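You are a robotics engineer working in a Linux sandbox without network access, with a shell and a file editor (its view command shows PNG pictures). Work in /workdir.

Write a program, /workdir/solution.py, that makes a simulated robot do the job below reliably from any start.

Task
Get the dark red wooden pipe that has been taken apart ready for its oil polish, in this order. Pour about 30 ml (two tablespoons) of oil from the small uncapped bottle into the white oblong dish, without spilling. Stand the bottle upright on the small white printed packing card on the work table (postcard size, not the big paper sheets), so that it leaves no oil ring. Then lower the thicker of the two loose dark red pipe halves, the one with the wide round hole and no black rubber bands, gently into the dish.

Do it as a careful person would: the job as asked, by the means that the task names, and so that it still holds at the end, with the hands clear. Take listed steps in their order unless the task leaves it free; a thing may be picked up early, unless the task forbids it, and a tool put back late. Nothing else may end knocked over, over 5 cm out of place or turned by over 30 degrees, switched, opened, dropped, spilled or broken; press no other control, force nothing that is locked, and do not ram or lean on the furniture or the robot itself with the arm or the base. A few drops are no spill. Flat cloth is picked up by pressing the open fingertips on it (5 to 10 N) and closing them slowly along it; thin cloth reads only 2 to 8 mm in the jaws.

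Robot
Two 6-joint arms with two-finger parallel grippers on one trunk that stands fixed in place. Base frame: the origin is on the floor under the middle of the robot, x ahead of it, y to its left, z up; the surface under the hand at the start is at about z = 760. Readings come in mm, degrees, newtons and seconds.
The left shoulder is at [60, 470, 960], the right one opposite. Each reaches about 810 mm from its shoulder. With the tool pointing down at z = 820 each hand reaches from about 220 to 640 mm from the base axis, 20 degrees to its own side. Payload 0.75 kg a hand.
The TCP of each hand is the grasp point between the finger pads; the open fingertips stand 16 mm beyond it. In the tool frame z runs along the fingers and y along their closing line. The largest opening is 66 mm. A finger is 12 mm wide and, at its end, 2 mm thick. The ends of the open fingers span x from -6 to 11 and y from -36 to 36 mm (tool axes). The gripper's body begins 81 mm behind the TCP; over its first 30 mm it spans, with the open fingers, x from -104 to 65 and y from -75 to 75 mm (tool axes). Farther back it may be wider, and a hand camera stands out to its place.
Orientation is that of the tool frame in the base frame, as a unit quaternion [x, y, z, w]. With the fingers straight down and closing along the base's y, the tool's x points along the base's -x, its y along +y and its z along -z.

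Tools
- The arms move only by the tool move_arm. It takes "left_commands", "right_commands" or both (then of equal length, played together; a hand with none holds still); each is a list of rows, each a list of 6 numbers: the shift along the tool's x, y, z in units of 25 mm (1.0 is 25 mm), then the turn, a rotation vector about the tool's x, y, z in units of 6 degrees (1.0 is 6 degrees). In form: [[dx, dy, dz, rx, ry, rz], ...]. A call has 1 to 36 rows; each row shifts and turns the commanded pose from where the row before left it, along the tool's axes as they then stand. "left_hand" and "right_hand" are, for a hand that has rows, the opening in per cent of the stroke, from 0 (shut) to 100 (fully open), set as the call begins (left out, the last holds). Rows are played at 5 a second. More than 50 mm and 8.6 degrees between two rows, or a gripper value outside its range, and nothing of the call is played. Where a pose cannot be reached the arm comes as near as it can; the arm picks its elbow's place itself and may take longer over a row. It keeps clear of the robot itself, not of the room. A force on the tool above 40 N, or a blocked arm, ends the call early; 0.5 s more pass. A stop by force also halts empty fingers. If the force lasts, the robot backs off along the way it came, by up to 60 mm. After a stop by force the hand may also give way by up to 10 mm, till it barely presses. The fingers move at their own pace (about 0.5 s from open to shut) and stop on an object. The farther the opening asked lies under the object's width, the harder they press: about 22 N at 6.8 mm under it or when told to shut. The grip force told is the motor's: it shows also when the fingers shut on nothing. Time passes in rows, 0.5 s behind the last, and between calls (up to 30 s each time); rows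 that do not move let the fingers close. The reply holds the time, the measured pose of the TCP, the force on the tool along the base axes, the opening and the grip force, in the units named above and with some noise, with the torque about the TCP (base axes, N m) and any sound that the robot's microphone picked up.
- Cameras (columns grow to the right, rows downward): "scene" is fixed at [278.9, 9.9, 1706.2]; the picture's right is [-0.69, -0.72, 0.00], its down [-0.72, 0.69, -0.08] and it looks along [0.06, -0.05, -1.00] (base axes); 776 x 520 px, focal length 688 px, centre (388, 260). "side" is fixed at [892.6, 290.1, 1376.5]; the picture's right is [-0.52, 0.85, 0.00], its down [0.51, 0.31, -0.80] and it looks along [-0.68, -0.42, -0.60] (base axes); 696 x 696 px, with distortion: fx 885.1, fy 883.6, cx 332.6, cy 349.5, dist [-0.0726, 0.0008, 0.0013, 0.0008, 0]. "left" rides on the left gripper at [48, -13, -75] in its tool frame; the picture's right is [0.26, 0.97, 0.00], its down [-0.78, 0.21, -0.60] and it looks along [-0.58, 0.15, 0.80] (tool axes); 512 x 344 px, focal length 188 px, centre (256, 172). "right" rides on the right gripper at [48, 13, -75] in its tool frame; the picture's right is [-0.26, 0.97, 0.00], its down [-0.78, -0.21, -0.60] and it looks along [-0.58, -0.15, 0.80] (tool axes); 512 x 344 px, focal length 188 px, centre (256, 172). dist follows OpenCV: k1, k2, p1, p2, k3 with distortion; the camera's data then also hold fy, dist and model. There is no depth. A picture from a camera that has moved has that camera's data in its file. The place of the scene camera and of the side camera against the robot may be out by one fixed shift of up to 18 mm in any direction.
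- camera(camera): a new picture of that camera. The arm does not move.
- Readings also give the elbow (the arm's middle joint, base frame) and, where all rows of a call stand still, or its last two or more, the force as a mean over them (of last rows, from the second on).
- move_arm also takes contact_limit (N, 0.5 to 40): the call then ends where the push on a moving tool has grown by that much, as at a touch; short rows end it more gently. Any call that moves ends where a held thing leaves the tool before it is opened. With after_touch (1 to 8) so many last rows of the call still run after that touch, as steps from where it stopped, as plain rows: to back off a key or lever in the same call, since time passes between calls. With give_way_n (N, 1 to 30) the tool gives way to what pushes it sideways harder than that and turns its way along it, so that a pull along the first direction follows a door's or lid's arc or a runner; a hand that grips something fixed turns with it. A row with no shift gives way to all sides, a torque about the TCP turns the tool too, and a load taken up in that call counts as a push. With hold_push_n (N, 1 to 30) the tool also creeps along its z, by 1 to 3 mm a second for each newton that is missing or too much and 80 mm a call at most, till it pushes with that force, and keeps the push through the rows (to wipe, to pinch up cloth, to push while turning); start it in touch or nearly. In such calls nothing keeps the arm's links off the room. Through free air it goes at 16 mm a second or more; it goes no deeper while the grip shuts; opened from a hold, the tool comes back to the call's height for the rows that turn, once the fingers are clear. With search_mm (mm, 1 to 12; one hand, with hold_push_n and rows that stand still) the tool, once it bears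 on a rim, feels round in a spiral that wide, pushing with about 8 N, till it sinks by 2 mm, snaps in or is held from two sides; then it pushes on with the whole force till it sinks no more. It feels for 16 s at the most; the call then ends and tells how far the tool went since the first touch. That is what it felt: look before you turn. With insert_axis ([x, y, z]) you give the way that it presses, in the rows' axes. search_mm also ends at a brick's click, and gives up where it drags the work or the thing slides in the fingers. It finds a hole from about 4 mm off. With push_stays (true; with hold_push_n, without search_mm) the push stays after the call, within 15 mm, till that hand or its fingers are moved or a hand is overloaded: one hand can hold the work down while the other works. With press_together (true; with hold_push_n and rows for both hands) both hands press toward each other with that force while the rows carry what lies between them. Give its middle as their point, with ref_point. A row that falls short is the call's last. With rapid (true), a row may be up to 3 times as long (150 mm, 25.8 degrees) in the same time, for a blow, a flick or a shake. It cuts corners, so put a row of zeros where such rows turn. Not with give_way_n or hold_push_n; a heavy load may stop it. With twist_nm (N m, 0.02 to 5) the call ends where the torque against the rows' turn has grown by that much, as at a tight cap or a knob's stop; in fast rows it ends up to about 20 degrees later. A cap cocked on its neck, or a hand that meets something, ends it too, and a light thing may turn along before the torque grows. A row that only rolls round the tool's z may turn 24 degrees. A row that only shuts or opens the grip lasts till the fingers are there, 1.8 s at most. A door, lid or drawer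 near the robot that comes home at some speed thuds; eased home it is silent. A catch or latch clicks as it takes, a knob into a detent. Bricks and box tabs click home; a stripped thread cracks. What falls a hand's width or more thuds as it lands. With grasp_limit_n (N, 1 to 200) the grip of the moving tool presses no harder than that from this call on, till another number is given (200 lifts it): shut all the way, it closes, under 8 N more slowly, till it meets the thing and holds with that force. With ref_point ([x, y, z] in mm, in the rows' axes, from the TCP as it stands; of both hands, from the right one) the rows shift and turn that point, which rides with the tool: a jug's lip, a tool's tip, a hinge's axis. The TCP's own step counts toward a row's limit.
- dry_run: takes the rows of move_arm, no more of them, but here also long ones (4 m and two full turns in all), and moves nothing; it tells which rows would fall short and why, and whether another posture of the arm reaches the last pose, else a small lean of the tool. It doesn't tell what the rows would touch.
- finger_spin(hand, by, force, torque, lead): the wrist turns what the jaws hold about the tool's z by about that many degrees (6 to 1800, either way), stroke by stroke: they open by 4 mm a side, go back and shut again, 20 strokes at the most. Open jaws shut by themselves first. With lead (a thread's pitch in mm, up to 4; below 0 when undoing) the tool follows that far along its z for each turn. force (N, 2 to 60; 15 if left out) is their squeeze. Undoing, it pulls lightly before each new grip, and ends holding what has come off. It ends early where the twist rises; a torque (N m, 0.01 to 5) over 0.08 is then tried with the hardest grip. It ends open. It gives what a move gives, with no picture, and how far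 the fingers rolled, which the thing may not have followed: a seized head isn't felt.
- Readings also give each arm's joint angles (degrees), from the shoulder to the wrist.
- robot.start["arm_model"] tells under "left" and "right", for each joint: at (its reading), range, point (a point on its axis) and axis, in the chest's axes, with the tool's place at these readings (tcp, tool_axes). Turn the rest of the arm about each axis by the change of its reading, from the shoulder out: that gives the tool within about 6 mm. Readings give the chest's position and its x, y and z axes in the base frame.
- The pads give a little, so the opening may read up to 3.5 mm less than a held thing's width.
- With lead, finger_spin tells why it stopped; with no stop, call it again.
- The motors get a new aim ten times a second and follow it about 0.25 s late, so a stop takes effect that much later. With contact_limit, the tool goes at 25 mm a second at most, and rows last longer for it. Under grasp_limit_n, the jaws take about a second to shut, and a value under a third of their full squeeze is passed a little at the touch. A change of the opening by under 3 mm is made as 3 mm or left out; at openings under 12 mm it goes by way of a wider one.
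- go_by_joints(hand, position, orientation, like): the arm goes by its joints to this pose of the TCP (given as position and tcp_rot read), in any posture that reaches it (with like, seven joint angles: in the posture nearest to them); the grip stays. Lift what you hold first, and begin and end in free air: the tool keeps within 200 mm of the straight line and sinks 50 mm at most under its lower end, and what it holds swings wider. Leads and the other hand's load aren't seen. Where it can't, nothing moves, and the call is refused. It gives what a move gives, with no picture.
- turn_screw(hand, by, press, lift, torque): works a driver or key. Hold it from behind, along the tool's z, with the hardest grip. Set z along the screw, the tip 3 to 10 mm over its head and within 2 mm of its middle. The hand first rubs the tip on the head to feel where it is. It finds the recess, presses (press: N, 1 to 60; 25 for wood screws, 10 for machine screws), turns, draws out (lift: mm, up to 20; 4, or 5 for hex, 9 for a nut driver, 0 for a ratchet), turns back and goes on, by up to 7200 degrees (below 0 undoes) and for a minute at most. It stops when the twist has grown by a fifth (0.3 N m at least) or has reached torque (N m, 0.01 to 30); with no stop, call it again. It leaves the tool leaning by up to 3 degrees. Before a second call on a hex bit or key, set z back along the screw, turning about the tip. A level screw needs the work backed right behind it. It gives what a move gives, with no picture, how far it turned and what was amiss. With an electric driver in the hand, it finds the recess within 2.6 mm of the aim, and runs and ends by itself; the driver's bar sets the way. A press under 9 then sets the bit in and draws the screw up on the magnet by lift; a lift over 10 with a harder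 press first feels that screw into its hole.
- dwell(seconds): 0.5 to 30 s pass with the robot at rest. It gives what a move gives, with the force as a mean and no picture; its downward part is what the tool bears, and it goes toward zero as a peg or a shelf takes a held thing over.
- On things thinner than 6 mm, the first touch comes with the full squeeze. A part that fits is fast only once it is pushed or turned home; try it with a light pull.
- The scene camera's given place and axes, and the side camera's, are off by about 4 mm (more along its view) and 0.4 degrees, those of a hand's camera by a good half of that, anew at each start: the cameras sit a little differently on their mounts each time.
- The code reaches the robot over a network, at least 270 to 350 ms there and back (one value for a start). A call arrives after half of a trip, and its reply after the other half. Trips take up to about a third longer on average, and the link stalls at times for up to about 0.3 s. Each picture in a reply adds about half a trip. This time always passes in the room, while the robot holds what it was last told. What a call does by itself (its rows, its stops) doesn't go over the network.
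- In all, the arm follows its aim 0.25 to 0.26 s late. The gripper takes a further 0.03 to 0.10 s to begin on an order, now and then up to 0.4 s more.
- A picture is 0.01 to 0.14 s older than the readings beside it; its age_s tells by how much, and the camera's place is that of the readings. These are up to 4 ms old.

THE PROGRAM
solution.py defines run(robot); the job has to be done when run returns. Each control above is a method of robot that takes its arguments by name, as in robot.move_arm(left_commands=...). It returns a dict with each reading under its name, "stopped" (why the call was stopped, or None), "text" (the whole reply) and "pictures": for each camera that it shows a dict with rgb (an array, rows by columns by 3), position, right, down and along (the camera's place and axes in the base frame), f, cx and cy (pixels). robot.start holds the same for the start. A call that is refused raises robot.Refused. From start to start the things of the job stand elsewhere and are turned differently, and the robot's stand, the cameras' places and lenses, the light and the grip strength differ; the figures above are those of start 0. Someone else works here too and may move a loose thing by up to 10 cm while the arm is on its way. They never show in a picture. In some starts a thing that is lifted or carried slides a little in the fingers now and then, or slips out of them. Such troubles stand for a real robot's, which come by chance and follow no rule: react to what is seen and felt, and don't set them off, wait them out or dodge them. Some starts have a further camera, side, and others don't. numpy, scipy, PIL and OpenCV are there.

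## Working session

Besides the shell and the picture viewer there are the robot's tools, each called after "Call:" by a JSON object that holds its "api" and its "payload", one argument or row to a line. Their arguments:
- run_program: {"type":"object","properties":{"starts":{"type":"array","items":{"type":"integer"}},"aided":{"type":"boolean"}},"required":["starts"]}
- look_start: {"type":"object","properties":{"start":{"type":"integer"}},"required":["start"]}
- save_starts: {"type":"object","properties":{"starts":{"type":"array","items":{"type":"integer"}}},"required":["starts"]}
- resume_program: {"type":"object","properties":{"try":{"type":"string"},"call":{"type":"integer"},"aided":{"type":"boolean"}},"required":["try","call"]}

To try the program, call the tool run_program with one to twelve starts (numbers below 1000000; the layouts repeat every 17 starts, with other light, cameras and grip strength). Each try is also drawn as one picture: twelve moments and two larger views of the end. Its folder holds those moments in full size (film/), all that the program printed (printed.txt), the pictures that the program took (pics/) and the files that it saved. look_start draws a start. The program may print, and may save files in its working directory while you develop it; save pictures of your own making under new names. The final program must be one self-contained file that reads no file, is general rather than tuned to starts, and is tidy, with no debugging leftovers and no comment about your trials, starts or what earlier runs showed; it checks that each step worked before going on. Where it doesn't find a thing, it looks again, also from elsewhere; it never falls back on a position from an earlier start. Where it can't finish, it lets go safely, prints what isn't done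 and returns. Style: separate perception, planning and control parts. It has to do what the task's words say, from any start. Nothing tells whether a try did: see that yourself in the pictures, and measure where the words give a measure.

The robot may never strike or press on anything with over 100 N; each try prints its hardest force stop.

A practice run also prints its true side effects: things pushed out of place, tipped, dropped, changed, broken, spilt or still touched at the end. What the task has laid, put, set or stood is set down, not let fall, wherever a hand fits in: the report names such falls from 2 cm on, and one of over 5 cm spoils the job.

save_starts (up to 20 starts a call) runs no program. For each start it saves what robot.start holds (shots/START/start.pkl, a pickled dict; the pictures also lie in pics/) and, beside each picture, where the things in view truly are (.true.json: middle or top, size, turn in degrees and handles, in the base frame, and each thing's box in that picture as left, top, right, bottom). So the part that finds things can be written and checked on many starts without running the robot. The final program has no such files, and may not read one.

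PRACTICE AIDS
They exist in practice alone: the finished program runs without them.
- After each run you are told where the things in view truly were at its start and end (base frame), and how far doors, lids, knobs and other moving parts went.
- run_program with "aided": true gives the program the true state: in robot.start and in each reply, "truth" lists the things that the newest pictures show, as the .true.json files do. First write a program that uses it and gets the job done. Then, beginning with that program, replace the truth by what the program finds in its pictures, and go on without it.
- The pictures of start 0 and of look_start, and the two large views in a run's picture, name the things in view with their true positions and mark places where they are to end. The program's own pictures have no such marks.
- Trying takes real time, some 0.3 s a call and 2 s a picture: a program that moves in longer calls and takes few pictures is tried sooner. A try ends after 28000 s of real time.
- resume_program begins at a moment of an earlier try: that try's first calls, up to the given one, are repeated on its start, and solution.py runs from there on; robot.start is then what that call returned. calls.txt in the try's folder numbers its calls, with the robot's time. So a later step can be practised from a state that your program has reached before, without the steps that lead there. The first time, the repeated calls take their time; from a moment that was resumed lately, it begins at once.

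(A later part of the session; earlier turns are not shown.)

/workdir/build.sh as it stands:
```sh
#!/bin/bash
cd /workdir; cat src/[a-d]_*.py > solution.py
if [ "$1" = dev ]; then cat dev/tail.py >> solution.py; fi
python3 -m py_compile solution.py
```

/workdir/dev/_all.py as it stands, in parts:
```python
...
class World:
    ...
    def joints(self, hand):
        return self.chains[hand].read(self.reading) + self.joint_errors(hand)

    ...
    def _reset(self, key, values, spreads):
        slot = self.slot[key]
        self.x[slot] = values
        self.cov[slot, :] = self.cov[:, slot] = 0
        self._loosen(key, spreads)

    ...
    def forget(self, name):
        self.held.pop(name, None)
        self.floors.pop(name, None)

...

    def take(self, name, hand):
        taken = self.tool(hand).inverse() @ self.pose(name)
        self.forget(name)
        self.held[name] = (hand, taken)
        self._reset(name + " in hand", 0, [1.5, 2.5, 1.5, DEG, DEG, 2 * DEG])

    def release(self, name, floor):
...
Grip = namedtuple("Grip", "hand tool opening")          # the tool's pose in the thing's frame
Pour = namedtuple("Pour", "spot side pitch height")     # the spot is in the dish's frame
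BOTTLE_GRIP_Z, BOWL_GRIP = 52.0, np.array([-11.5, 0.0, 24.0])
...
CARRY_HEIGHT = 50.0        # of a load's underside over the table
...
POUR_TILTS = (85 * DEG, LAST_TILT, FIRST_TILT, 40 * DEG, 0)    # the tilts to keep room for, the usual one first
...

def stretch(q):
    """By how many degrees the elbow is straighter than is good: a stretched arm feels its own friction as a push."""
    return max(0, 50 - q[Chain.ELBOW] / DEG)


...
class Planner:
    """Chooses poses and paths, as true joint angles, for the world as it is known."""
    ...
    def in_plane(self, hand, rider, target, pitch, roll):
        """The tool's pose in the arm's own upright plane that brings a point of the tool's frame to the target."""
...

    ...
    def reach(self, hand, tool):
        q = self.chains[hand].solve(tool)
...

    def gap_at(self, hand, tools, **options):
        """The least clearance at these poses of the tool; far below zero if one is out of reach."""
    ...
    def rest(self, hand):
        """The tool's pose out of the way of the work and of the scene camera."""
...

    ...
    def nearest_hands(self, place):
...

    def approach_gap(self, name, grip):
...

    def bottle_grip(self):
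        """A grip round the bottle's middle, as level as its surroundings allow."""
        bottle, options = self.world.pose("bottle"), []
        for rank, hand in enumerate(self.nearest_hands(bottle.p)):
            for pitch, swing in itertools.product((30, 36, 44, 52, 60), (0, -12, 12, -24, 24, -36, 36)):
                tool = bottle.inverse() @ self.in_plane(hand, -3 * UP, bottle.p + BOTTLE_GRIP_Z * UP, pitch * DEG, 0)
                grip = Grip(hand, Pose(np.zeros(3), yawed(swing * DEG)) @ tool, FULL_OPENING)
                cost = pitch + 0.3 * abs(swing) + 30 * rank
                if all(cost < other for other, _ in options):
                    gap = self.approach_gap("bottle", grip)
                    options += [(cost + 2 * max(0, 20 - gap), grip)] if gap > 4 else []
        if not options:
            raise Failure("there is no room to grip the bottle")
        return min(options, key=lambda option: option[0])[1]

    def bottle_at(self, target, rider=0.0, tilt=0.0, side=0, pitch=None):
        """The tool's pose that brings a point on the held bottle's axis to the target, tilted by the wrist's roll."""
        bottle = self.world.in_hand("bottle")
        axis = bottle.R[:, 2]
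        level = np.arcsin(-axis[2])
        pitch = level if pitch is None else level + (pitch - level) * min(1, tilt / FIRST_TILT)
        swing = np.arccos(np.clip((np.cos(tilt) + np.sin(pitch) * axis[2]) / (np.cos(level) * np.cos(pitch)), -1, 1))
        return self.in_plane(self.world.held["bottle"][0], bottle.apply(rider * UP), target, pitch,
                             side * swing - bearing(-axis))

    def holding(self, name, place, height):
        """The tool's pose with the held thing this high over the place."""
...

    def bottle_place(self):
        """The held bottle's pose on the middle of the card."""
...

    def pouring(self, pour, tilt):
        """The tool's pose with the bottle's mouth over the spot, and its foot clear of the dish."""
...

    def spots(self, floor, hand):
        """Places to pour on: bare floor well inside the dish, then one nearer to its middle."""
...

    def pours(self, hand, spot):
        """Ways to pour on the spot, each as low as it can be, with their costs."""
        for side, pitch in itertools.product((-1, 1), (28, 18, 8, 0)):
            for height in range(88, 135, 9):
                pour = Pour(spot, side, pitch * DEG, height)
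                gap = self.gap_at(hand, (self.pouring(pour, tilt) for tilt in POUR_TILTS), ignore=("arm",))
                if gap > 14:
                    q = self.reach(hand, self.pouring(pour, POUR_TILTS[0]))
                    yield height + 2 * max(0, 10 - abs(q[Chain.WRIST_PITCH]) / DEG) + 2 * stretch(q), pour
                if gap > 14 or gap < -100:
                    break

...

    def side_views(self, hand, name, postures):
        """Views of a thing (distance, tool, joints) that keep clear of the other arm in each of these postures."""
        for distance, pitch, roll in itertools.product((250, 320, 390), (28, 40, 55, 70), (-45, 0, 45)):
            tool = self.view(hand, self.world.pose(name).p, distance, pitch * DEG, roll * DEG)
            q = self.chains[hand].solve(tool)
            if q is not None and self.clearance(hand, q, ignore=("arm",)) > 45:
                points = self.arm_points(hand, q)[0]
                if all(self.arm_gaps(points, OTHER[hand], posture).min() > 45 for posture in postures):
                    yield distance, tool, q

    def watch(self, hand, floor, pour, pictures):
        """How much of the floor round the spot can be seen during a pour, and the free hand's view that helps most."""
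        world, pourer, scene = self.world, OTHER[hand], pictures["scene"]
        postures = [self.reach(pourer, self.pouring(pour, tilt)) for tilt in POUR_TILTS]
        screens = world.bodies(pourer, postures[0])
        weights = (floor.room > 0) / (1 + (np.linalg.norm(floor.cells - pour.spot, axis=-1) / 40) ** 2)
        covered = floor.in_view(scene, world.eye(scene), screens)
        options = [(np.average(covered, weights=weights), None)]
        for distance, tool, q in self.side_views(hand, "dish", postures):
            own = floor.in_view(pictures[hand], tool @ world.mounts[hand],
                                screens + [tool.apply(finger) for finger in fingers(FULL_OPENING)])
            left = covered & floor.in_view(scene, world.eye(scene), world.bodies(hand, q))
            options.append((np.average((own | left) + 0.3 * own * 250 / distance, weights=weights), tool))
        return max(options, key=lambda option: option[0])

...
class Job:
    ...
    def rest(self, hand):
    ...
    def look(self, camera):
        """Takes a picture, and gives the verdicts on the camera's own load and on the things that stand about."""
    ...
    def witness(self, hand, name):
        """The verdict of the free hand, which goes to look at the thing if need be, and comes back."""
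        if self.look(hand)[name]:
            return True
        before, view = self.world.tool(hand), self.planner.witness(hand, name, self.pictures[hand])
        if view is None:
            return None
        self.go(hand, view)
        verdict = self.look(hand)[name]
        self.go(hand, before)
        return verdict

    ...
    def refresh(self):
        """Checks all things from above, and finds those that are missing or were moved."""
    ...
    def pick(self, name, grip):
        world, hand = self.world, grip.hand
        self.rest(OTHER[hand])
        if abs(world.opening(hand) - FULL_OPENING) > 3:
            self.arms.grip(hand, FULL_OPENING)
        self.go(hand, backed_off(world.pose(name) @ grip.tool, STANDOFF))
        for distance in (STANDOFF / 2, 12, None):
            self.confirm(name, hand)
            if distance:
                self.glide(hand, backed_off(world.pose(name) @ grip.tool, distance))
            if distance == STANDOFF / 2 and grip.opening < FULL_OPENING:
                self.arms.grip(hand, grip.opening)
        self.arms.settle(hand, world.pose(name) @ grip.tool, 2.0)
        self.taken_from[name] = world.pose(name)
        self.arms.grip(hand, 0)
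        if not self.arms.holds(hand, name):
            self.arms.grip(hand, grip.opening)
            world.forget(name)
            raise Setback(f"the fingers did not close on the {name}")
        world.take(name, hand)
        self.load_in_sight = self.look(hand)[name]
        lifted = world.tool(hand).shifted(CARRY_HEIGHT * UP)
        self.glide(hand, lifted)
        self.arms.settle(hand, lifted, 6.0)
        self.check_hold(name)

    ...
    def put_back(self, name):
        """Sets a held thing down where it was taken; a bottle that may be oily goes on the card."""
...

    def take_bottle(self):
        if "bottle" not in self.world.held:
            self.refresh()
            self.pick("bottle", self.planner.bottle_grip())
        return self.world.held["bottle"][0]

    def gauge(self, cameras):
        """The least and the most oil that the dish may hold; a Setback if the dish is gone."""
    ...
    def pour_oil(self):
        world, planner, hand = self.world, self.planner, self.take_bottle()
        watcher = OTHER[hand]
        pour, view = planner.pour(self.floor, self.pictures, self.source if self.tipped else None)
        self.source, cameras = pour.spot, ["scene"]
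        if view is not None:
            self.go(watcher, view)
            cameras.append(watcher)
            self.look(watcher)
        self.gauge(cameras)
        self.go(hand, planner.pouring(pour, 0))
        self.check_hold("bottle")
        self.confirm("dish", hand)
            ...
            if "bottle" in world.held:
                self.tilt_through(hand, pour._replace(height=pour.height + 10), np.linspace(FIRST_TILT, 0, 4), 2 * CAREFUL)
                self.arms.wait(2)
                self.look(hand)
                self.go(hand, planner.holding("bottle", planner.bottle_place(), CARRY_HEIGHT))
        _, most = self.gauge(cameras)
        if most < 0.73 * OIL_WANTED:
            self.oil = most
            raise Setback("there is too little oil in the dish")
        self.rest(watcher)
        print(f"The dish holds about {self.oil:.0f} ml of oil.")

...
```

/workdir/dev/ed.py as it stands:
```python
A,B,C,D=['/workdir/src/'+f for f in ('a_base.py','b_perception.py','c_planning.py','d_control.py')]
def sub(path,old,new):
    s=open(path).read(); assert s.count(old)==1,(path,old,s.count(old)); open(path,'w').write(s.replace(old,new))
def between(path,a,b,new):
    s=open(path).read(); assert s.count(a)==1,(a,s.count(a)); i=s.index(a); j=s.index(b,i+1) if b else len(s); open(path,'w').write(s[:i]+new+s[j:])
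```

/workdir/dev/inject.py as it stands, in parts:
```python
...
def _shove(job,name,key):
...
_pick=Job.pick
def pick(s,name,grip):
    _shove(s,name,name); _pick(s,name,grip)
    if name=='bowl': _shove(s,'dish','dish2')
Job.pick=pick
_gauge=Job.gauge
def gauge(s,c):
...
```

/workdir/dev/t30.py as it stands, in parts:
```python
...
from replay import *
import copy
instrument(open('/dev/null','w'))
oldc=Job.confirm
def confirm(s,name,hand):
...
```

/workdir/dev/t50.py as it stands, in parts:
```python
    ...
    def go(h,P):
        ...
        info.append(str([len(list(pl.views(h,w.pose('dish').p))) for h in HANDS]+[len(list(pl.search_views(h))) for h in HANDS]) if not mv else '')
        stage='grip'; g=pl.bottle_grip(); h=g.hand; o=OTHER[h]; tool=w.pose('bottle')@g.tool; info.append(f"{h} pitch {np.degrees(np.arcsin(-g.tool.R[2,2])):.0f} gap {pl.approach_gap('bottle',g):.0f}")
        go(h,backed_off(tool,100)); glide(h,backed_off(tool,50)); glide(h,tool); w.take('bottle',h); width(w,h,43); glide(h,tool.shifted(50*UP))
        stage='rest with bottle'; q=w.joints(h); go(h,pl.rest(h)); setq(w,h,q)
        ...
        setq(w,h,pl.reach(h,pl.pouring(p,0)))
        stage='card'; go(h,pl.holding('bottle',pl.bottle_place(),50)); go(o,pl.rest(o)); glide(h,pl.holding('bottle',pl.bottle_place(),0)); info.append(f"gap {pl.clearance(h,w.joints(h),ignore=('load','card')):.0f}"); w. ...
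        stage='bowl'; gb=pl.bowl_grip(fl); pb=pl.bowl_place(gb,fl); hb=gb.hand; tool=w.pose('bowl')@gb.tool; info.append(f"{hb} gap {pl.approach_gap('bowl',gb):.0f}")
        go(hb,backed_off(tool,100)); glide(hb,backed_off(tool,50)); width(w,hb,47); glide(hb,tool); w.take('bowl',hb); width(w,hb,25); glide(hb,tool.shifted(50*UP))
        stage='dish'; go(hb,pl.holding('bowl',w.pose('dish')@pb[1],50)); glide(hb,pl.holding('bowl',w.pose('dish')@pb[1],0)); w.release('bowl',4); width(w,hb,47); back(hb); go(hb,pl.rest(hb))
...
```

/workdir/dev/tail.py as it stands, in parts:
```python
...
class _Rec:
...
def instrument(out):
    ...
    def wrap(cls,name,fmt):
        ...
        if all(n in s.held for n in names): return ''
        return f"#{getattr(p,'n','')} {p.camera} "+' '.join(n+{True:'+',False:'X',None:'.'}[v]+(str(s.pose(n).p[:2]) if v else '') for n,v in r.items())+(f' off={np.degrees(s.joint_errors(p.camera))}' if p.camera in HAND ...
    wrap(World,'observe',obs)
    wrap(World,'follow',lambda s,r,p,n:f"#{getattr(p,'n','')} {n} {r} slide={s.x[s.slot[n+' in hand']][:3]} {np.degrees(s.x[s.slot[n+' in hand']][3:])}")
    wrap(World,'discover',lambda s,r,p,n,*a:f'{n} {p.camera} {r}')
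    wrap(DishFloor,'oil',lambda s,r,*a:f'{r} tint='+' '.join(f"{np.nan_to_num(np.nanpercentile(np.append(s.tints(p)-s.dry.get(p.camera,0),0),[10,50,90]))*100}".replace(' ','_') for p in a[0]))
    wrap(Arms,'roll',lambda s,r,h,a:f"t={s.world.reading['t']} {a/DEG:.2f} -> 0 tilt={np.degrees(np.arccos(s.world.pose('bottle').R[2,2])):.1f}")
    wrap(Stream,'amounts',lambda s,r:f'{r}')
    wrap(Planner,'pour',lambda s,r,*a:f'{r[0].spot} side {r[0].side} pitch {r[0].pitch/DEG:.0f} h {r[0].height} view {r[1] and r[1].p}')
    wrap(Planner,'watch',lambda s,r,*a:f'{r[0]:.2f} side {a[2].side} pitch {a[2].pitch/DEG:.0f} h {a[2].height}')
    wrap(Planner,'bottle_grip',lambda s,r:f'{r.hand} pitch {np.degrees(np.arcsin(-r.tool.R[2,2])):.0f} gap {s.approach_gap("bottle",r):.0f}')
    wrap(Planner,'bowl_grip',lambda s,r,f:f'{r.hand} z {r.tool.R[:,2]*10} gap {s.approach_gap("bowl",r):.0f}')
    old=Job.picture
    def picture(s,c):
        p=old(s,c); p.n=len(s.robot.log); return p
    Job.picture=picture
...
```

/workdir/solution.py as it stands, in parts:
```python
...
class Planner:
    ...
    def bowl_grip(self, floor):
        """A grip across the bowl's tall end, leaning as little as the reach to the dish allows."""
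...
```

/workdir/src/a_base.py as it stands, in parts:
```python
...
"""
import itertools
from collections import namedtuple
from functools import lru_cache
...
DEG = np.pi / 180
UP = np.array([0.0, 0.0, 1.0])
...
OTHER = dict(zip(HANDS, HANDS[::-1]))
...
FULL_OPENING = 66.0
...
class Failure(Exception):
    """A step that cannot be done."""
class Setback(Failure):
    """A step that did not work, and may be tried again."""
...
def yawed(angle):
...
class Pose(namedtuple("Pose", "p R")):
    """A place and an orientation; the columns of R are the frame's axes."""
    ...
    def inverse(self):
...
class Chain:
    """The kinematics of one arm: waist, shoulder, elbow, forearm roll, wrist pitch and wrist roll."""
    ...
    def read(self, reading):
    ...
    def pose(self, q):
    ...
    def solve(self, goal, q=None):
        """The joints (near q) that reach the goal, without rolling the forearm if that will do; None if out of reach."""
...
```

```bash
cd /workdir/dev; seq 17 84 | xargs -P 2 -n 4 python3 t50.py > /tmp/stress.txt 2>&1; sort -n /tmp/stress.txt | cut -c1-210
```

```text
17 card [ 539. -155.]  right pitch 30 gap 31 [6s] -61.0 side -1 pitch 18 h 88 see 0.77 gap 33 left gap 5 elbow 54..155 roll 27
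18 dish [485. 166.]  right pitch 30 gap 25 FAIL@pour: there is no way to pour into the dish elbow 104..155 roll 0
19 bowl [275.  82.]  right pitch 30 gap 27 [7s] -7.0 side -1 pitch 28 h 88 see 0.72 gap 33 left gap 7 elbow 72..155 roll 0
20 bottle [365. -77.]  right pitch 30 gap 31 [5s] -7.0 side -1 pitch 18 h 106 see 0.70 gap 33 left gap 7 elbow 59..155 roll 0
21 card [ 473. -221.]  right pitch 30 gap 31 [5s] -61.0 side -1 pitch 28 h 88 see 0.72 gap 33 left gap 7 elbow 79..155 roll 92
22 dish [524.  30.]  right pitch 30 gap 29 [4s] -7.0 side -1 pitch 18 h 106 see 0.71 gap 33 left gap 6 elbow 53..155 roll 39
23 bowl [272. -45.]  right pitch 30 gap 31 [4s] -61.0 side -1 pitch 28 h 88 see 0.69 gap 33 right gap 2 elbow 52..155 roll 92
24 bottle [333.   4.]  left pitch 36 gap 24 [4s] -61.0 side 1 pitch 18 FAIL@pour: there is no free way for the left arm elbow 89..152 roll 0
25 card [488. -54.]  right pitch 30 gap 31 [2s] -61.0 side -1 pitch 18 h 106 see 0.67 gap 33 left gap 7 elbow 62..155 roll 89
26 dish [445. 119.]  right pitch 30 gap 31 [5s] -61.0 side -1 pitch 18 h 88 see 0.71 gap 33 left gap 7 elbow 53..158 roll 0
27 bowl [322.  19.]  right pitch 30 gap 31 [5s] -61.0 side -1 pitch 18 h 88 see 0.78 gap 33 left gap 7 elbow 50..155 roll 0
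28 bottle [ 264. -126.]  right pitch 30 gap 9 [4s] -61.0 side -1 pitch 28 h 88 see 0.77 gap 33 left gap 7 elbow 44..155 roll 91
29 card [ 490. -132.]  right pitch 30 gap 31 [4s] -61.0 side -1 pitch 28 h 88 see 0.70 gap 33 left gap 7 elbow 79..155 roll 92
30 dish [429.  87.]  right pitch 30 gap 27 [5s] -7.0 side -1 pitch 28 h 88 see 0.73 gap 33 left gap 6 elbow 71..158 roll 0
31 bowl [267. 162.]  right pitch 30 gap 28 [5s] -61.0 side -1 pitch 28 h 88 see 0.69 gap 33 left gap 7 elbow 52..155 roll 38
32 bottle [272. -32.]  right pitch 30 gap 24 [5s] -7.0 side -1 pitch 18 h 106 see 0.72 gap 33 left gap 7 elbow 75..155 roll 88
33 card [ 502. -175.]  right pitch 30 gap 29 [5s] -7.0 side -1 pitch 28 h 88 see 0.72 gap 33 left gap 7 elbow 72..155 roll 38
34 dish [589.  77.]  right pitch 30 gap 31 [2s] -61.0 side -1 pitch 18 h 88 see 0.76 gap 33 FAIL@bowl: there is no way to take the pipe bowl to the dish elbow 61..155 roll 0
35 bowl [270.  40.]  right pitch 30 gap 25 [5s] -7.0 side -1 pitch 28 h 88 see 0.72 gap 33 left gap 7 elbow 77..155 roll 0
36 bottle [313. -34.]  right pitch 30 gap 31 [5s] -7.0 side -1 pitch 28 h 88 see 0.72 gap 33 left gap 7 elbow 72..155 roll 67
37 card [ 534. -244.]  right pitch 30 gap 31 [5s] -7.0 side -1 pitch 18 h 106 see 0.70 gap 33 left gap 7 elbow 59..155 roll 0
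38 dish [457.  26.]  right pitch 30 gap 31 [4s] -61.0 side -1 pitch 18 h 106 see 0.73 gap 33 left gap 7 elbow 57..155 roll 92
39 bowl [265. 110.]  right pitch 30 gap 29 [3s] -61.0 side -1 pitch 28 h 88 see 0.69 gap 33 left gap 7 elbow 70..155 roll 39
40 bottle [ 329. -231.]  right pitch 30 gap 21 [5s] -61.0 side -1 pitch 28 h 88 see 0.69 gap 33 left gap 7 elbow 79..160 roll 77
41 card [ 565. -199.]  right pitch 30 gap 24 [4s] -7.0 side 1 pitch 18 h 88 see 0.56 gap 33 left gap 7 elbow 61..155 roll 38
42 dish [383. 192.]  right pitch 30 gap 31 FAIL@pour: there is no way to pour into the dish elbow 104..155 roll 89
43 bowl [301. -21.]  right pitch 30 gap 31 [5s] -61.0 side -1 pitch 28 h 88 see 0.73 gap 33 right gap 5 elbow 27..158 roll 11
44 bottle [ 341. -157.]  right pitch 30 gap 25 [4s] -61.0 side -1 pitch 18 h 88 see 0.78 gap 33 left gap 7 elbow 50..157 roll 40
45 card [ 347. -179.]  right pitch 30 gap 31 [4s] -61.0 side -1 pitch 28 h 88 see 0.77 gap 17 left gap 7 elbow 44..162 roll 88
46 dish [448.  64.]  right pitch 30 gap 31 [3s] -61.0 side -1 pitch 28 h 88 see 0.67 gap 33 left gap 7 elbow 64..155 roll 92
47 bowl [340. 147.]  right pitch 30 gap 27 [3s] -61.0 side -1 pitch 28 h 88 see 0.70 gap 33 left gap 7 elbow 61..158 roll 0
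48 bottle [264. -90.]  right pitch 30 gap 12 [4s] -61.0 side -1 pitch 28 h 88 see 0.69 gap 33 left gap 7 elbow 52..155 roll 89
49 card [ 410. -183.]  right pitch 30 gap 21 [5s] -7.0 side -1 pitch 18 h 106 see 0.72 gap 33 left gap 7 elbow 75..155 roll 38
50 dish [495. 145.]  right pitch 30 gap 29 FAIL@pour: there is no way to pour into the dish elbow 104..155 roll 38
51 bowl [361. 131.]  right pitch 30 gap 31 [4s] -61.0 side -1 pitch 18 h 88 see 0.77 gap 33 left gap 5 elbow 54..155 roll 35
52 bottle [ 316. -154.]  right pitch 30 gap 23 [5s] -7.0 side -1 pitch 28 h 88 see 0.72 gap 33 left gap 3 elbow 77..155 roll 71
53 card [ 567. -104.]  right pitch 30 gap 27 [4s] -7.0 side -1 pitch 28 h 88 see 0.72 gap 33 left gap 7 elbow 72..155 roll 0
54 dish [486. 141.]  right pitch 30 gap 31 FAIL@pour: there is no way to pour into the dish elbow 104..155 roll 0
55 bowl [257. 120.]  right pitch 30 gap 31 [4s] -61.0 side -1 pitch 28 h 88 see 0.72 gap 33 left gap 7 elbow 79..155 roll 92
56 bottle [ 367. -207.]  right pitch 30 gap 24 [3s] -61.0 side -1 pitch 28 h 88 see 0.69 gap 33 left gap 7 elbow 70..163 roll 0
57 card [ 421. -239.]  right pitch 30 gap 31 [4s] -61.0 side -1 pitch 28 h 88 see 0.69 gap 33 left gap 7 elbow 79..158 roll 92
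58 dish [495. 153.]  right pitch 30 gap 31 FAIL@pour: there is no way to pour into the dish elbow 104..155 roll 0
59 bowl [255. 150.]  right pitch 30 gap 31 [2s] -61.0 side -1 pitch 18 h 106 see 0.67 gap 33 left gap 7 elbow 62..155 roll 89
60 bottle [ 351. -146.]  right pitch 30 gap 22 [4s] -61.0 side -1 pitch 28 h 88 see 0.73 gap 33 left gap 6 elbow 42..157 roll 11
61 card [ 484. -185.]  right pitch 30 gap 31 [5s] -61.0 side -1 pitch 18 h 88 see 0.78 gap 33 left gap 7 elbow 50..155 roll 0
62 dish [365. 174.]  right pitch 30 gap 31 [6s] -61.0 side -1 pitch 18 h 88 see 0.75 gap 33 left gap 7 elbow 76..155 roll 88
63 bowl [282. 112.]  right pitch 30 gap 31 [4s] -61.0 side -1 pitch 28 h 88 see 0.70 gap 33 left gap 7 elbow 79..155 roll 92
64 bottle [305. -88.]  right pitch 30 gap 25 [3s] -61.0 side -1 pitch 28 h 88 see 0.70 gap 33 left gap 7 elbow 61..155 roll 68
65 card [ 509. -110.]  right pitch 30 gap 28 [4s] -61.0 side -1 pitch 28 h 88 see 0.69 gap 33 left gap 7 elbow 52..155 roll 38
66 dish [512. 122.]  right pitch 30 gap 21 FAIL@pour: there is no way to pour into the dish elbow 104..155 roll 38
67 bowl [261. 254.]  right pitch 30 gap 29 [4s] -7.0 side -1 pitch 28 h 88 see 0.72 gap 33 left gap 7 elbow 72..155 roll 38
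68 bottle [ 278. -169.]  right pitch 30 gap 16 [4s] -61.0 side -1 pitch 18 h 88 see 0.77 gap 33 left gap 5 elbow 54..155 roll 94
69 card [ 406. -141.]  right pitch 30 gap 25 [5s] -7.0 side -1 pitch 28 h 88 see 0.72 gap 33 left gap 3 elbow 77..155 roll 0
70 dish [515. 151.]  right pitch 30 gap 31 FAIL@pour: there is no way to pour into the dish elbow 104..155 roll 0
71 bowl [344. 119.]  right pitch 30 gap 31 [4s] -7.0 side -1 pitch 18 h 106 see 0.72 gap 33 left gap 7 elbow 59..155 roll 0
72 bottle [ 301. -228.]  right pitch 30 gap 20 [4s] -61.0 side -1 pitch 28 h 88 see 0.72 gap 33 left gap 7 elbow 79..155 roll 98
73 card [ 521. -120.]  right pitch 30 gap 29 [3s] -61.0 side -1 pitch 28 h 88 see 0.69 gap 33 left gap 7 elbow 70..155 roll 39
74 dish [466.  58.]  right pitch 30 gap 31 [3s] -61.0 side -1 pitch 28 h 88 see 0.70 gap 33 left gap 7 elbow 66..155 roll 92
75 bowl [363. 194.]  right pitch 30 gap 24 [4s] -7.0 side 1 pitch 18 h 88 see 0.56 gap 33 left gap 7 elbow 61..155 roll 38
76 bottle [ 316. -160.]  right pitch 30 gap 22 [2s] -61.0 side -1 pitch 18 h 106 see 0.67 gap 33 left gap 7 elbow 62..155 roll 71
77 card [ 523. -218.]  right pitch 30 gap 31 [4s] -61.0 side -1 pitch 28 h 88 see 0.73 gap 33 left gap 6 elbow 42..158 roll 11
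78 dish [517.  81.]  right pitch 30 gap 31 [4s] -61.0 side -1 pitch 18 h 88 see 0.78 gap 33 left gap 5 elbow 53..155 roll 35
79 bowl [304.  83.]  right pitch 30 gap 31 [4s] -61.0 side -1 pitch 28 h 88 see 0.77 gap 33 left gap 7 elbow 44..155 roll 88
80 bottle [ 321. -205.]  right pitch 30 gap 19 [4s] -61.0 side -1 pitch 28 h 88 see 0.70 gap 33 left gap 7 elbow 79..158 roll 75
81 card [ 546. -149.]  right pitch 30 gap 27 [4s] -61.0 side -1 pitch 28 h 88 see 0.70 gap 33 left gap 7 elbow 61..158 roll 0
82 dish [498. 153.]  right pitch 30 gap 28 [4s] -61.0 side -1 pitch 18 h 88 see 0.70 gap 33 left gap 7 elbow 43..155 roll 38
83 bowl [265. 179.]  right pitch 30 gap 21 [4s] -7.0 side -1 pitch 18 h 106 see 0.72 gap 33 left gap 7 elbow 75..155 roll 38
84 bottle [ 376. -192.]  right pitch 30 gap 30 [4s] -7.0 side -1 pitch 28 h 88 see 0.72 gap 33 left gap 7 elbow 72..159 roll 0
```

```bash
cd /workdir/dev; cat > e64.py <<'EOF'
from ed import *
sub(A,'''import itertools
''','''import copy
import itertools
''')
sub(B,'''    def take(self, name, hand):
        taken = self.tool(hand).inverse() @ self.pose(name)
        self.forget(name)
        self.held[name] = (hand, taken)
        self._reset(name + " in hand", 0, [1.5, 2.5, 1.5, DEG, DEG, 2 * DEG])
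''','''    def take(self, name, hand, tool):
        taken = tool.inverse() @ self.pose(name)
        self.forget(name)
        self.held[name] = (hand, taken)
        self._reset(name + " in hand", 0, [1.5, 2.5, 1.5, DEG, DEG, 2 * DEG])
''')
sub(D,'''        world.take(name, hand)
''','''        world.take(name, hand, world.tool(hand))
''')
between(C,'''    def bottle_grip(self):''','''    def bottle_at(self''','''    def bottle_grips(self):
        """For each hand a grip round the bottle's middle, as level as its surroundings allow, with its cost."""
        bottle = self.world.pose("bottle")
        for rank, hand in enumerate(self.nearest_hands(bottle.p)):
            options = []
            for pitch, swing in itertools.product((30, 36, 44, 52, 60), (0, -12, 12, -24, 24, -36, 36)):
                tool = bottle.inverse() @ self.in_plane(hand, -3 * UP, bottle.p + BOTTLE_GRIP_Z * UP, pitch * DEG, 0)
                grip = Grip(hand, Pose(np.zeros(3), yawed(swing * DEG)) @ tool, FULL_OPENING)
                cost = pitch + 0.3 * abs(swing) + 30 * rank
                if all(cost < other for other, _ in options):
                    gap = self.approach_gap("bottle", grip)
                    options += [(cost + 2 * max(0, 20 - gap), grip)] if gap > 4 else []
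            yield from sorted(options, key=cost_of)[:1]

    def bottle_grip(self, floor=None):
        """The best grip with which the bottle can be brought to the card, and be poured on the floor if one is given."""
        for _, grip in sorted(self.bottle_grips(), key=cost_of):
            ahead = Planner(copy.deepcopy(self.world))
            ahead.world.take("bottle", grip.hand, self.world.pose("bottle") @ grip.tool)
            reaches_card = self.chains[grip.hand].solve(ahead.holding("bottle", ahead.bottle_place(), 0)) is not None
            if reaches_card and (floor is None or ahead.pours(floor)):
                return grip
        raise Failure("neither hand can take the bottle to where it must go")

''')
between(C,'''    def pours(self, hand, spot):''','''    def side_views(self''','''    def pours_on(self, hand, spot):
        """Ways to pour on the spot, each as low as it can be, with their costs."""
        for side, pitch in itertools.product((-1, 1), (28, 18, 8, 0)):
            for height in range(88, 135, 9):
                pour = Pour(spot, side, pitch * DEG, height)
                if self.gap_at(hand, (self.pouring(pour, tilt) for tilt in POUR_TILTS), ignore=("arm",)) > 14:
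                    q = self.reach(hand, self.pouring(pour, POUR_TILTS[0]))
                    yield height + 2 * max(0, 10 - abs(q[Chain.WRIST_PITCH]) / DEG) + 2 * stretch(q), pour
                    break

    def pours(self, floor, spot=None):
        """The ways to pour on the given spot, or else on the best one within reach, the cheapest first."""
        hand = self.world.held["bottle"][0]
        places = self.spots(floor, hand) if spot is None else [spot]
        return next(filter(None, (sorted(self.pours_on(hand, place), key=cost_of) for place in places)), [])

    def pour(self, floor, pictures, spot=None):
        """The pour that the cameras see best, with the view for the free hand; None if there is none."""
        options = []
        for cost, pour in self.pours(floor, spot)[:4]:
            share, view = self.watch(OTHER[self.world.held["bottle"][0]], floor, pour, pictures)
            options.append((cost - 60 * share, (pour, view)))
        return min(options, key=cost_of)[1] if options else None

''')
sub(C,'''def stretch(q):''','''def cost_of(option):
    return option[0]


def stretch(q):''')
sub(C,'''self.side_views(hand, "dish", postures):''','''self.side_views(hand, "dish", postures + [world.joints(pourer)]):''')
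sub(D,'''    def take_bottle(self):
        if "bottle" not in self.world.held:
            self.refresh()
            self.pick("bottle", self.planner.bottle_grip())
''','''    def take_bottle(self, floor=None):
        if "bottle" not in self.world.held:
            self.refresh()
            self.pick("bottle", self.planner.bottle_grip(floor))
''')
sub(D,'''self.world, self.planner, self.take_bottle()
        watcher = OTHER[hand]
        pour, view = planner.pour(self.floor, self.pictures, self.source if self.tipped else None)
''','''self.world, self.planner, self.take_bottle(self.floor)
        plan = planner.pour(self.floor, self.pictures, self.source if self.tipped else None)
        if plan is None:
            self.put_back("bottle")
            raise Setback(f"the {hand} hand cannot pour into the dish")
        (pour, view), watcher = plan, OTHER[hand]
''')
sub(D,'''                self.look(hand)
                self.go(hand, planner.holding("bottle", planner.bottle_place(), CARRY_HEIGHT))
        _, most = self.gauge(cameras)
''','''                self.look(hand)
                self.rest(watcher)
                self.go(hand, planner.holding("bottle", planner.bottle_place(), CARRY_HEIGHT))
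        _, most = self.gauge(["scene"])
''')
sub(D,'''            raise Setback("there is too little oil in the dish")
        self.rest(watcher)
''','''            raise Setback("there is too little oil in the dish")
''')
s=open('tail.py').read()
s=s.replace("lambda s,r,*a:f'{r[0].spot} side","lambda s,r,*a:r and f'{r[0].spot} side").replace("wrap(Planner,'bottle_grip',lambda s,r:","wrap(Planner,'bottle_grip',lambda s,r,*a:")
open('tail.py','w').write(s)
s=open('t50.py').read()
s=s.replace("g=pl.bottle_grip();","t1=time.time(); g=pl.bottle_grip(fl); info.append(f'[{time.time()-t1:.0f}s]');").replace("w.take('bottle',h)","w.take('bottle',h,w.tool(h))").replace("w.take('bowl',hb)","w.take('bowl',hb,w.tool(hb))")
s=s.replace("go(h,pl.holding('bottle',pl.bottle_place(),50)); go(o,pl.rest(o));","go(o,pl.rest(o)); go(h,pl.holding('bottle',pl.bottle_place(),50));")
open('t50.py','w').write(s)
EOF
python3 e64.py; echo 0 1 8 18 24 42 50 54 58 66 70 34 86 90 94 98 102 106 110 114 118 122 126 130 134 138 142 146| xargs -P 2 -n 2 python3 t50.py 2>&1 | sort -n | cut -c1-220
```

```text
0 None None [4, 3, 5, 5] [1s] right pitch 30 gap 31 [4s] -61.0 side -1 pitch 18 h 88 see 0.77 gap 33 left gap 5 elbow 54..155 roll 27
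1 None None [4, 3, 5, 5] [2s] right pitch 30 gap 25 [4s] -61.0 side -1 pitch 18 h 106 see 0.62 gap 33 left gap 3 elbow 58..155 roll 0
8 None None [4, 3, 5, 5] [3s] right pitch 30 gap 31 [5s] -61.0 side -1 pitch 28 h 97 see 0.70 gap 33 left gap 7 elbow 62..155 roll 89
18 dish [485. 166.]  [6s] left pitch 30 gap 31 [4s] -61.0 side 1 pitch 28 h 88 see 0.57 gap 33 left gap 7 elbow 78..155 roll 0
24 bottle [333.   4.]  [3s] right pitch 30 gap 31 [4s] -61.0 side -1 pitch 18 h 106 see 0.71 gap 33 left gap 7 elbow 58..155 roll 39
34 dish [589.  77.]  [2s] right pitch 30 gap 31 [4s] -61.0 side -1 pitch 18 h 88 see 0.76 gap 33 FAIL@bowl: there is no way to take the pipe bowl to the dish elbow 61..155 roll 0
42 dish [383. 192.]  [6s] left pitch 30 gap 31 [4s] -61.0 side 1 pitch 28 h 88 see 0.52 gap 33 left gap 7 elbow 76..155 roll 79
50 dish [495. 145.]  [6s] left pitch 30 gap 28 [4s] -61.0 side 1 pitch 18 h 88 see 0.70 gap 33 left gap 7 elbow 68..155 roll 0
54 dish [486. 141.]  FAIL@grip: neither hand can take the bottle to where it must go elbow 104..104 roll 0
58 dish [495. 153.]  FAIL@grip: neither hand can take the bottle to where it must go elbow 104..104 roll 0
66 dish [512. 122.]  [5s] left pitch 30 gap 19 [4s] -61.0 side 1 pitch 28 h 88 see 0.72 gap 33 left gap 7 elbow 63..155 roll 0
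70 dish [515. 151.]  [5s] left pitch 30 gap 31 [4s] -61.0 side 1 pitch 28 h 88 see 0.40 gap 33 left gap 7 elbow 62..155 roll 0
86 dish [461. 139.]  [4s] right pitch 30 gap 25 [6s] -7.0 side -1 pitch 18 h 115 see 0.73 gap 33 left gap 7 elbow 55..155 roll 0
90 dish [500.  60.]  [2s] right pitch 30 gap 29 [4s] -61.0 side -1 pitch 18 h 106 see 0.74 gap 33 left gap 7 elbow 57..155 roll 39
94 dish [408. 134.]  [1s] right pitch 30 gap 31 [7s] -61.0 side -1 pitch 18 h 88 see 0.73 gap 33 left gap 7 elbow 51..158 roll 0
98 dish [524.  40.]  [4s] right pitch 30 gap 27 [6s] -7.0 side -1 pitch 28 h 88 see 0.73 gap 33 left gap 5 elbow 47..158 roll 5
102 dish [530. 149.]  [7s] left pitch 30 gap 31 [5s] -61.0 side 1 pitch 28 h 88 see 0.40 gap 33 left gap 6 elbow 42..155 roll 10
106 dish [436.  94.]  [3s] right pitch 30 gap 31 [4s] -61.0 side -1 pitch 18 h 124 see 0.68 gap 33 left gap 7 elbow 54..155 roll 92
110 dish [463. 128.]  [5s] right pitch 30 gap 31 [7s] -7.0 side -1 pitch 18 h 106 see 0.70 gap 33 left gap 7 elbow 59..155 roll 89
114 dish [433. 106.]  [4s] right pitch 30 gap 31 [7s] -7.0 side -1 pitch 28 h 88 see 0.73 gap 33 left gap 7 elbow 73..155 roll 92
118 dish [530. 132.]  [6s] left pitch 30 gap 28 [5s] -61.0 side 1 pitch 28 h 88 see 0.71 gap 33 left gap 7 elbow 58..155 roll 0
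122 dish [544.  28.]  [3s] right pitch 30 gap 31 [6s] -7.0 side -1 pitch 28 h 88 see 0.72 gap 33 left gap 6 elbow 46..155 roll 9
126 dish [583.  64.]  FAIL@grip: neither hand can take the bottle to where it must go elbow 104..104 roll 0
130 dish [483. 100.]  [3s] right pitch 30 gap 31 [5s] -61.0 side -1 pitch 18 h 88 see 0.72 gap 33 left gap 6 elbow 52..155 roll 88
134 dish [497. 144.]  [6s] left pitch 30 gap 19 [5s] -61.0 side 1 pitch 18 h 88 see 0.72 gap 33 left gap 7 elbow 74..155 roll 0
138 dish [526. 137.]  [6s] left pitch 30 gap 31 [5s] -61.0 side 1 pitch 18 h 88 see 0.48 gap 33 left gap 7 elbow 62..155 roll 0
142 dish [449.  70.]  [3s] right pitch 30 gap 31 [5s] -61.0 side -1 pitch 28 h 88 see 0.70 gap 33 left gap 7 elbow 65..155 roll 92
146 dish [512. 175.]  [3s] right pitch 30 gap 31 [4s] -61.0 side -1 pitch 18 h 124 see 0.78 gap 33 left gap 7 elbow 45..155 roll 0
```

```bash
cd /workdir/dev; cat > e65.py <<'EOF'
from ed import *
between(C,'''    def pours_on(self, hand, spot):''','''    def pour(self''','''    def pours(self, floor, spot=None):
        """Ways to pour, on the given spot or on any good one, each as low as it can be, with their costs."""
        hand = self.world.held["bottle"][0]
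        places = self.spots(floor, hand) if spot is None else [spot]
        for (rank, place), side, pitch in itertools.product(enumerate(places), (-1, 1), (28, 18, 8)):
            for height in range(88, 135, 9):
                pour = Pour(place, side, pitch * DEG, height)
                if self.gap_at(hand, (self.pouring(pour, tilt) for tilt in POUR_TILTS), ignore=("arm",)) > 14:
                    q = self.reach(hand, self.pouring(pour, POUR_TILTS[0]))
                    yield height + 20 * rank + 2 * max(0, 10 - abs(q[Chain.WRIST_PITCH]) / DEG) + 2 * stretch(q), pour
                    break

''')
sub(C,'''for cost, pour in self.pours(floor, spot)[:4]:''','''for cost, pour in sorted(self.pours(floor, spot), key=cost_of)[:5]:''')
sub(C,'''(floor is None or ahead.pours(floor)):''','''(floor is None or any(ahead.pours(floor))):''')
EOF
python3 e65.py; (seq 0 16; echo 106 146 86) | xargs -P 2 -n 2 python3 t50.py 2>&1 | sort -n | cut -c1-220
python3 - <<'EOF'
s=open('/workdir/dev/inject.py').read()
s=s.replace('''def pick(s,name,grip):
    _shove(s,name,name); _pick(s,name,grip)
''','''def pick(s,name,grip):
    if name not in _done:
        _shove(s,name,name); grip=s.planner.bottle_grip(s.floor) if name=='bottle' else s.planner.bowl_grip(s.floor)
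    _pick(s,name,grip)
''')
open('/workdir/dev/inject.py','w').write(s)
open('/workdir/dev/left.py','w').write('''

_grips=Planner.bottle_grips
Planner.bottle_grips=lambda s:[(c-100*(g.hand=='left'),g) for c,g in _grips(s)]
''')
EOF
cd ..; ./build.sh dev; cat dev/left.py >> solution.py; python3 -m py_compile solution.py
```

```text
0 None None [4, 3, 5, 5] [0s] right pitch 30 gap 31 [6s] -61.0 side -1 pitch 18 h 88 see 0.77 gap 33 left gap 5 elbow 54..155 roll 27
1 None None [4, 3, 5, 5] [1s] right pitch 30 gap 25 [8s] -61.0 side -1 pitch 18 h 106 see 0.62 gap 33 left gap 3 elbow 58..155 roll 0
2 None None [4, 3, 5, 5] [2s] right pitch 30 gap 27 [6s] -7.0 side -1 pitch 28 h 88 see 0.72 gap 33 left gap 7 elbow 72..155 roll 0
3 None None [4, 3, 5, 5] [1s] right pitch 30 gap 31 [7s] -61.0 side -1 pitch 18 h 106 see 0.70 gap 33 left gap 7 elbow 58..155 roll 0
4 None None [4, 3, 5, 5] [1s] right pitch 30 gap 31 [6s] -61.0 side -1 pitch 28 h 88 see 0.72 gap 33 left gap 7 elbow 79..155 roll 92
5 None None [4, 3, 5, 5] [0s] right pitch 30 gap 29 [6s] -61.0 side -1 pitch 28 h 88 see 0.69 gap 33 left gap 7 elbow 70..155 roll 39
6 None None [4, 3, 5, 5] [1s] right pitch 30 gap 31 [8s] -61.0 side -1 pitch 28 h 88 see 0.69 gap 33 left gap 7 elbow 79..155 roll 92
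7 None None [4, 3, 5, 5] [1s] right pitch 30 gap 24 [7s] -61.0 side -1 pitch 18 h 106 see 0.71 gap 33 left gap 7 elbow 58..155 roll 38
8 None None [4, 3, 5, 5] [1s] right pitch 30 gap 31 [8s] -61.0 side -1 pitch 28 h 97 see 0.70 gap 33 left gap 7 elbow 62..155 roll 89
9 None None [4, 3, 5, 5] [0s] right pitch 30 gap 31 [6s] -61.0 side -1 pitch 28 h 88 see 0.73 gap 33 left gap 6 elbow 42..158 roll 11
10 None None [4, 3, 5, 5] [0s] right pitch 30 gap 31 [8s] -61.0 side -1 pitch 18 h 88 see 0.78 gap 33 left gap 7 elbow 50..155 roll 0
11 None None [4, 3, 5, 5] [2s] right pitch 30 gap 31 [9s] -61.0 side -1 pitch 28 h 88 see 0.77 gap 33 left gap 7 elbow 44..155 roll 88
12 None None [4, 3, 5, 5] [2s] right pitch 30 gap 31 [8s] -61.0 side -1 pitch 28 h 88 see 0.70 gap 33 left gap 7 elbow 79..155 roll 92
13 None None [4, 4, 5, 5] [0s] right pitch 30 gap 27 [6s] -61.0 side -1 pitch 28 h 88 see 0.70 gap 33 left gap 7 elbow 61..158 roll 0
14 None None [4, 3, 5, 5] [0s] right pitch 30 gap 28 [8s] -61.0 side -1 pitch 28 h 88 see 0.69 gap 33 left gap 7 elbow 52..155 roll 38
15 None None [4, 3, 5, 5] [1s] right pitch 30 gap 21 [8s] -7.0 side -1 pitch 18 h 106 see 0.72 gap 33 left gap 7 elbow 75..155 roll 38
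16 None None [4, 3, 5, 5] [3s] right pitch 30 gap 29 [8s] -7.0 side -1 pitch 28 h 88 see 0.72 gap 33 left gap 7 elbow 72..155 roll 38
86 dish [461. 139.]  [3s] right pitch 30 gap 25 [5s] -7.0 side -1 pitch 18 h 115 see 0.73 gap 33 left gap 7 elbow 55..155 roll 0
106 dish [436.  94.]  [2s] right pitch 30 gap 31 [9s] -7.0 side -1 pitch 18 h 106 see 0.72 gap 33 left gap 7 elbow 76..155 roll 92
146 dish [512. 175.]  [1s] right pitch 30 gap 31 [8s] -61.0 side -1 pitch 18 h 124 see 0.78 gap 33 left gap 7 elbow 45..155 roll 0
```

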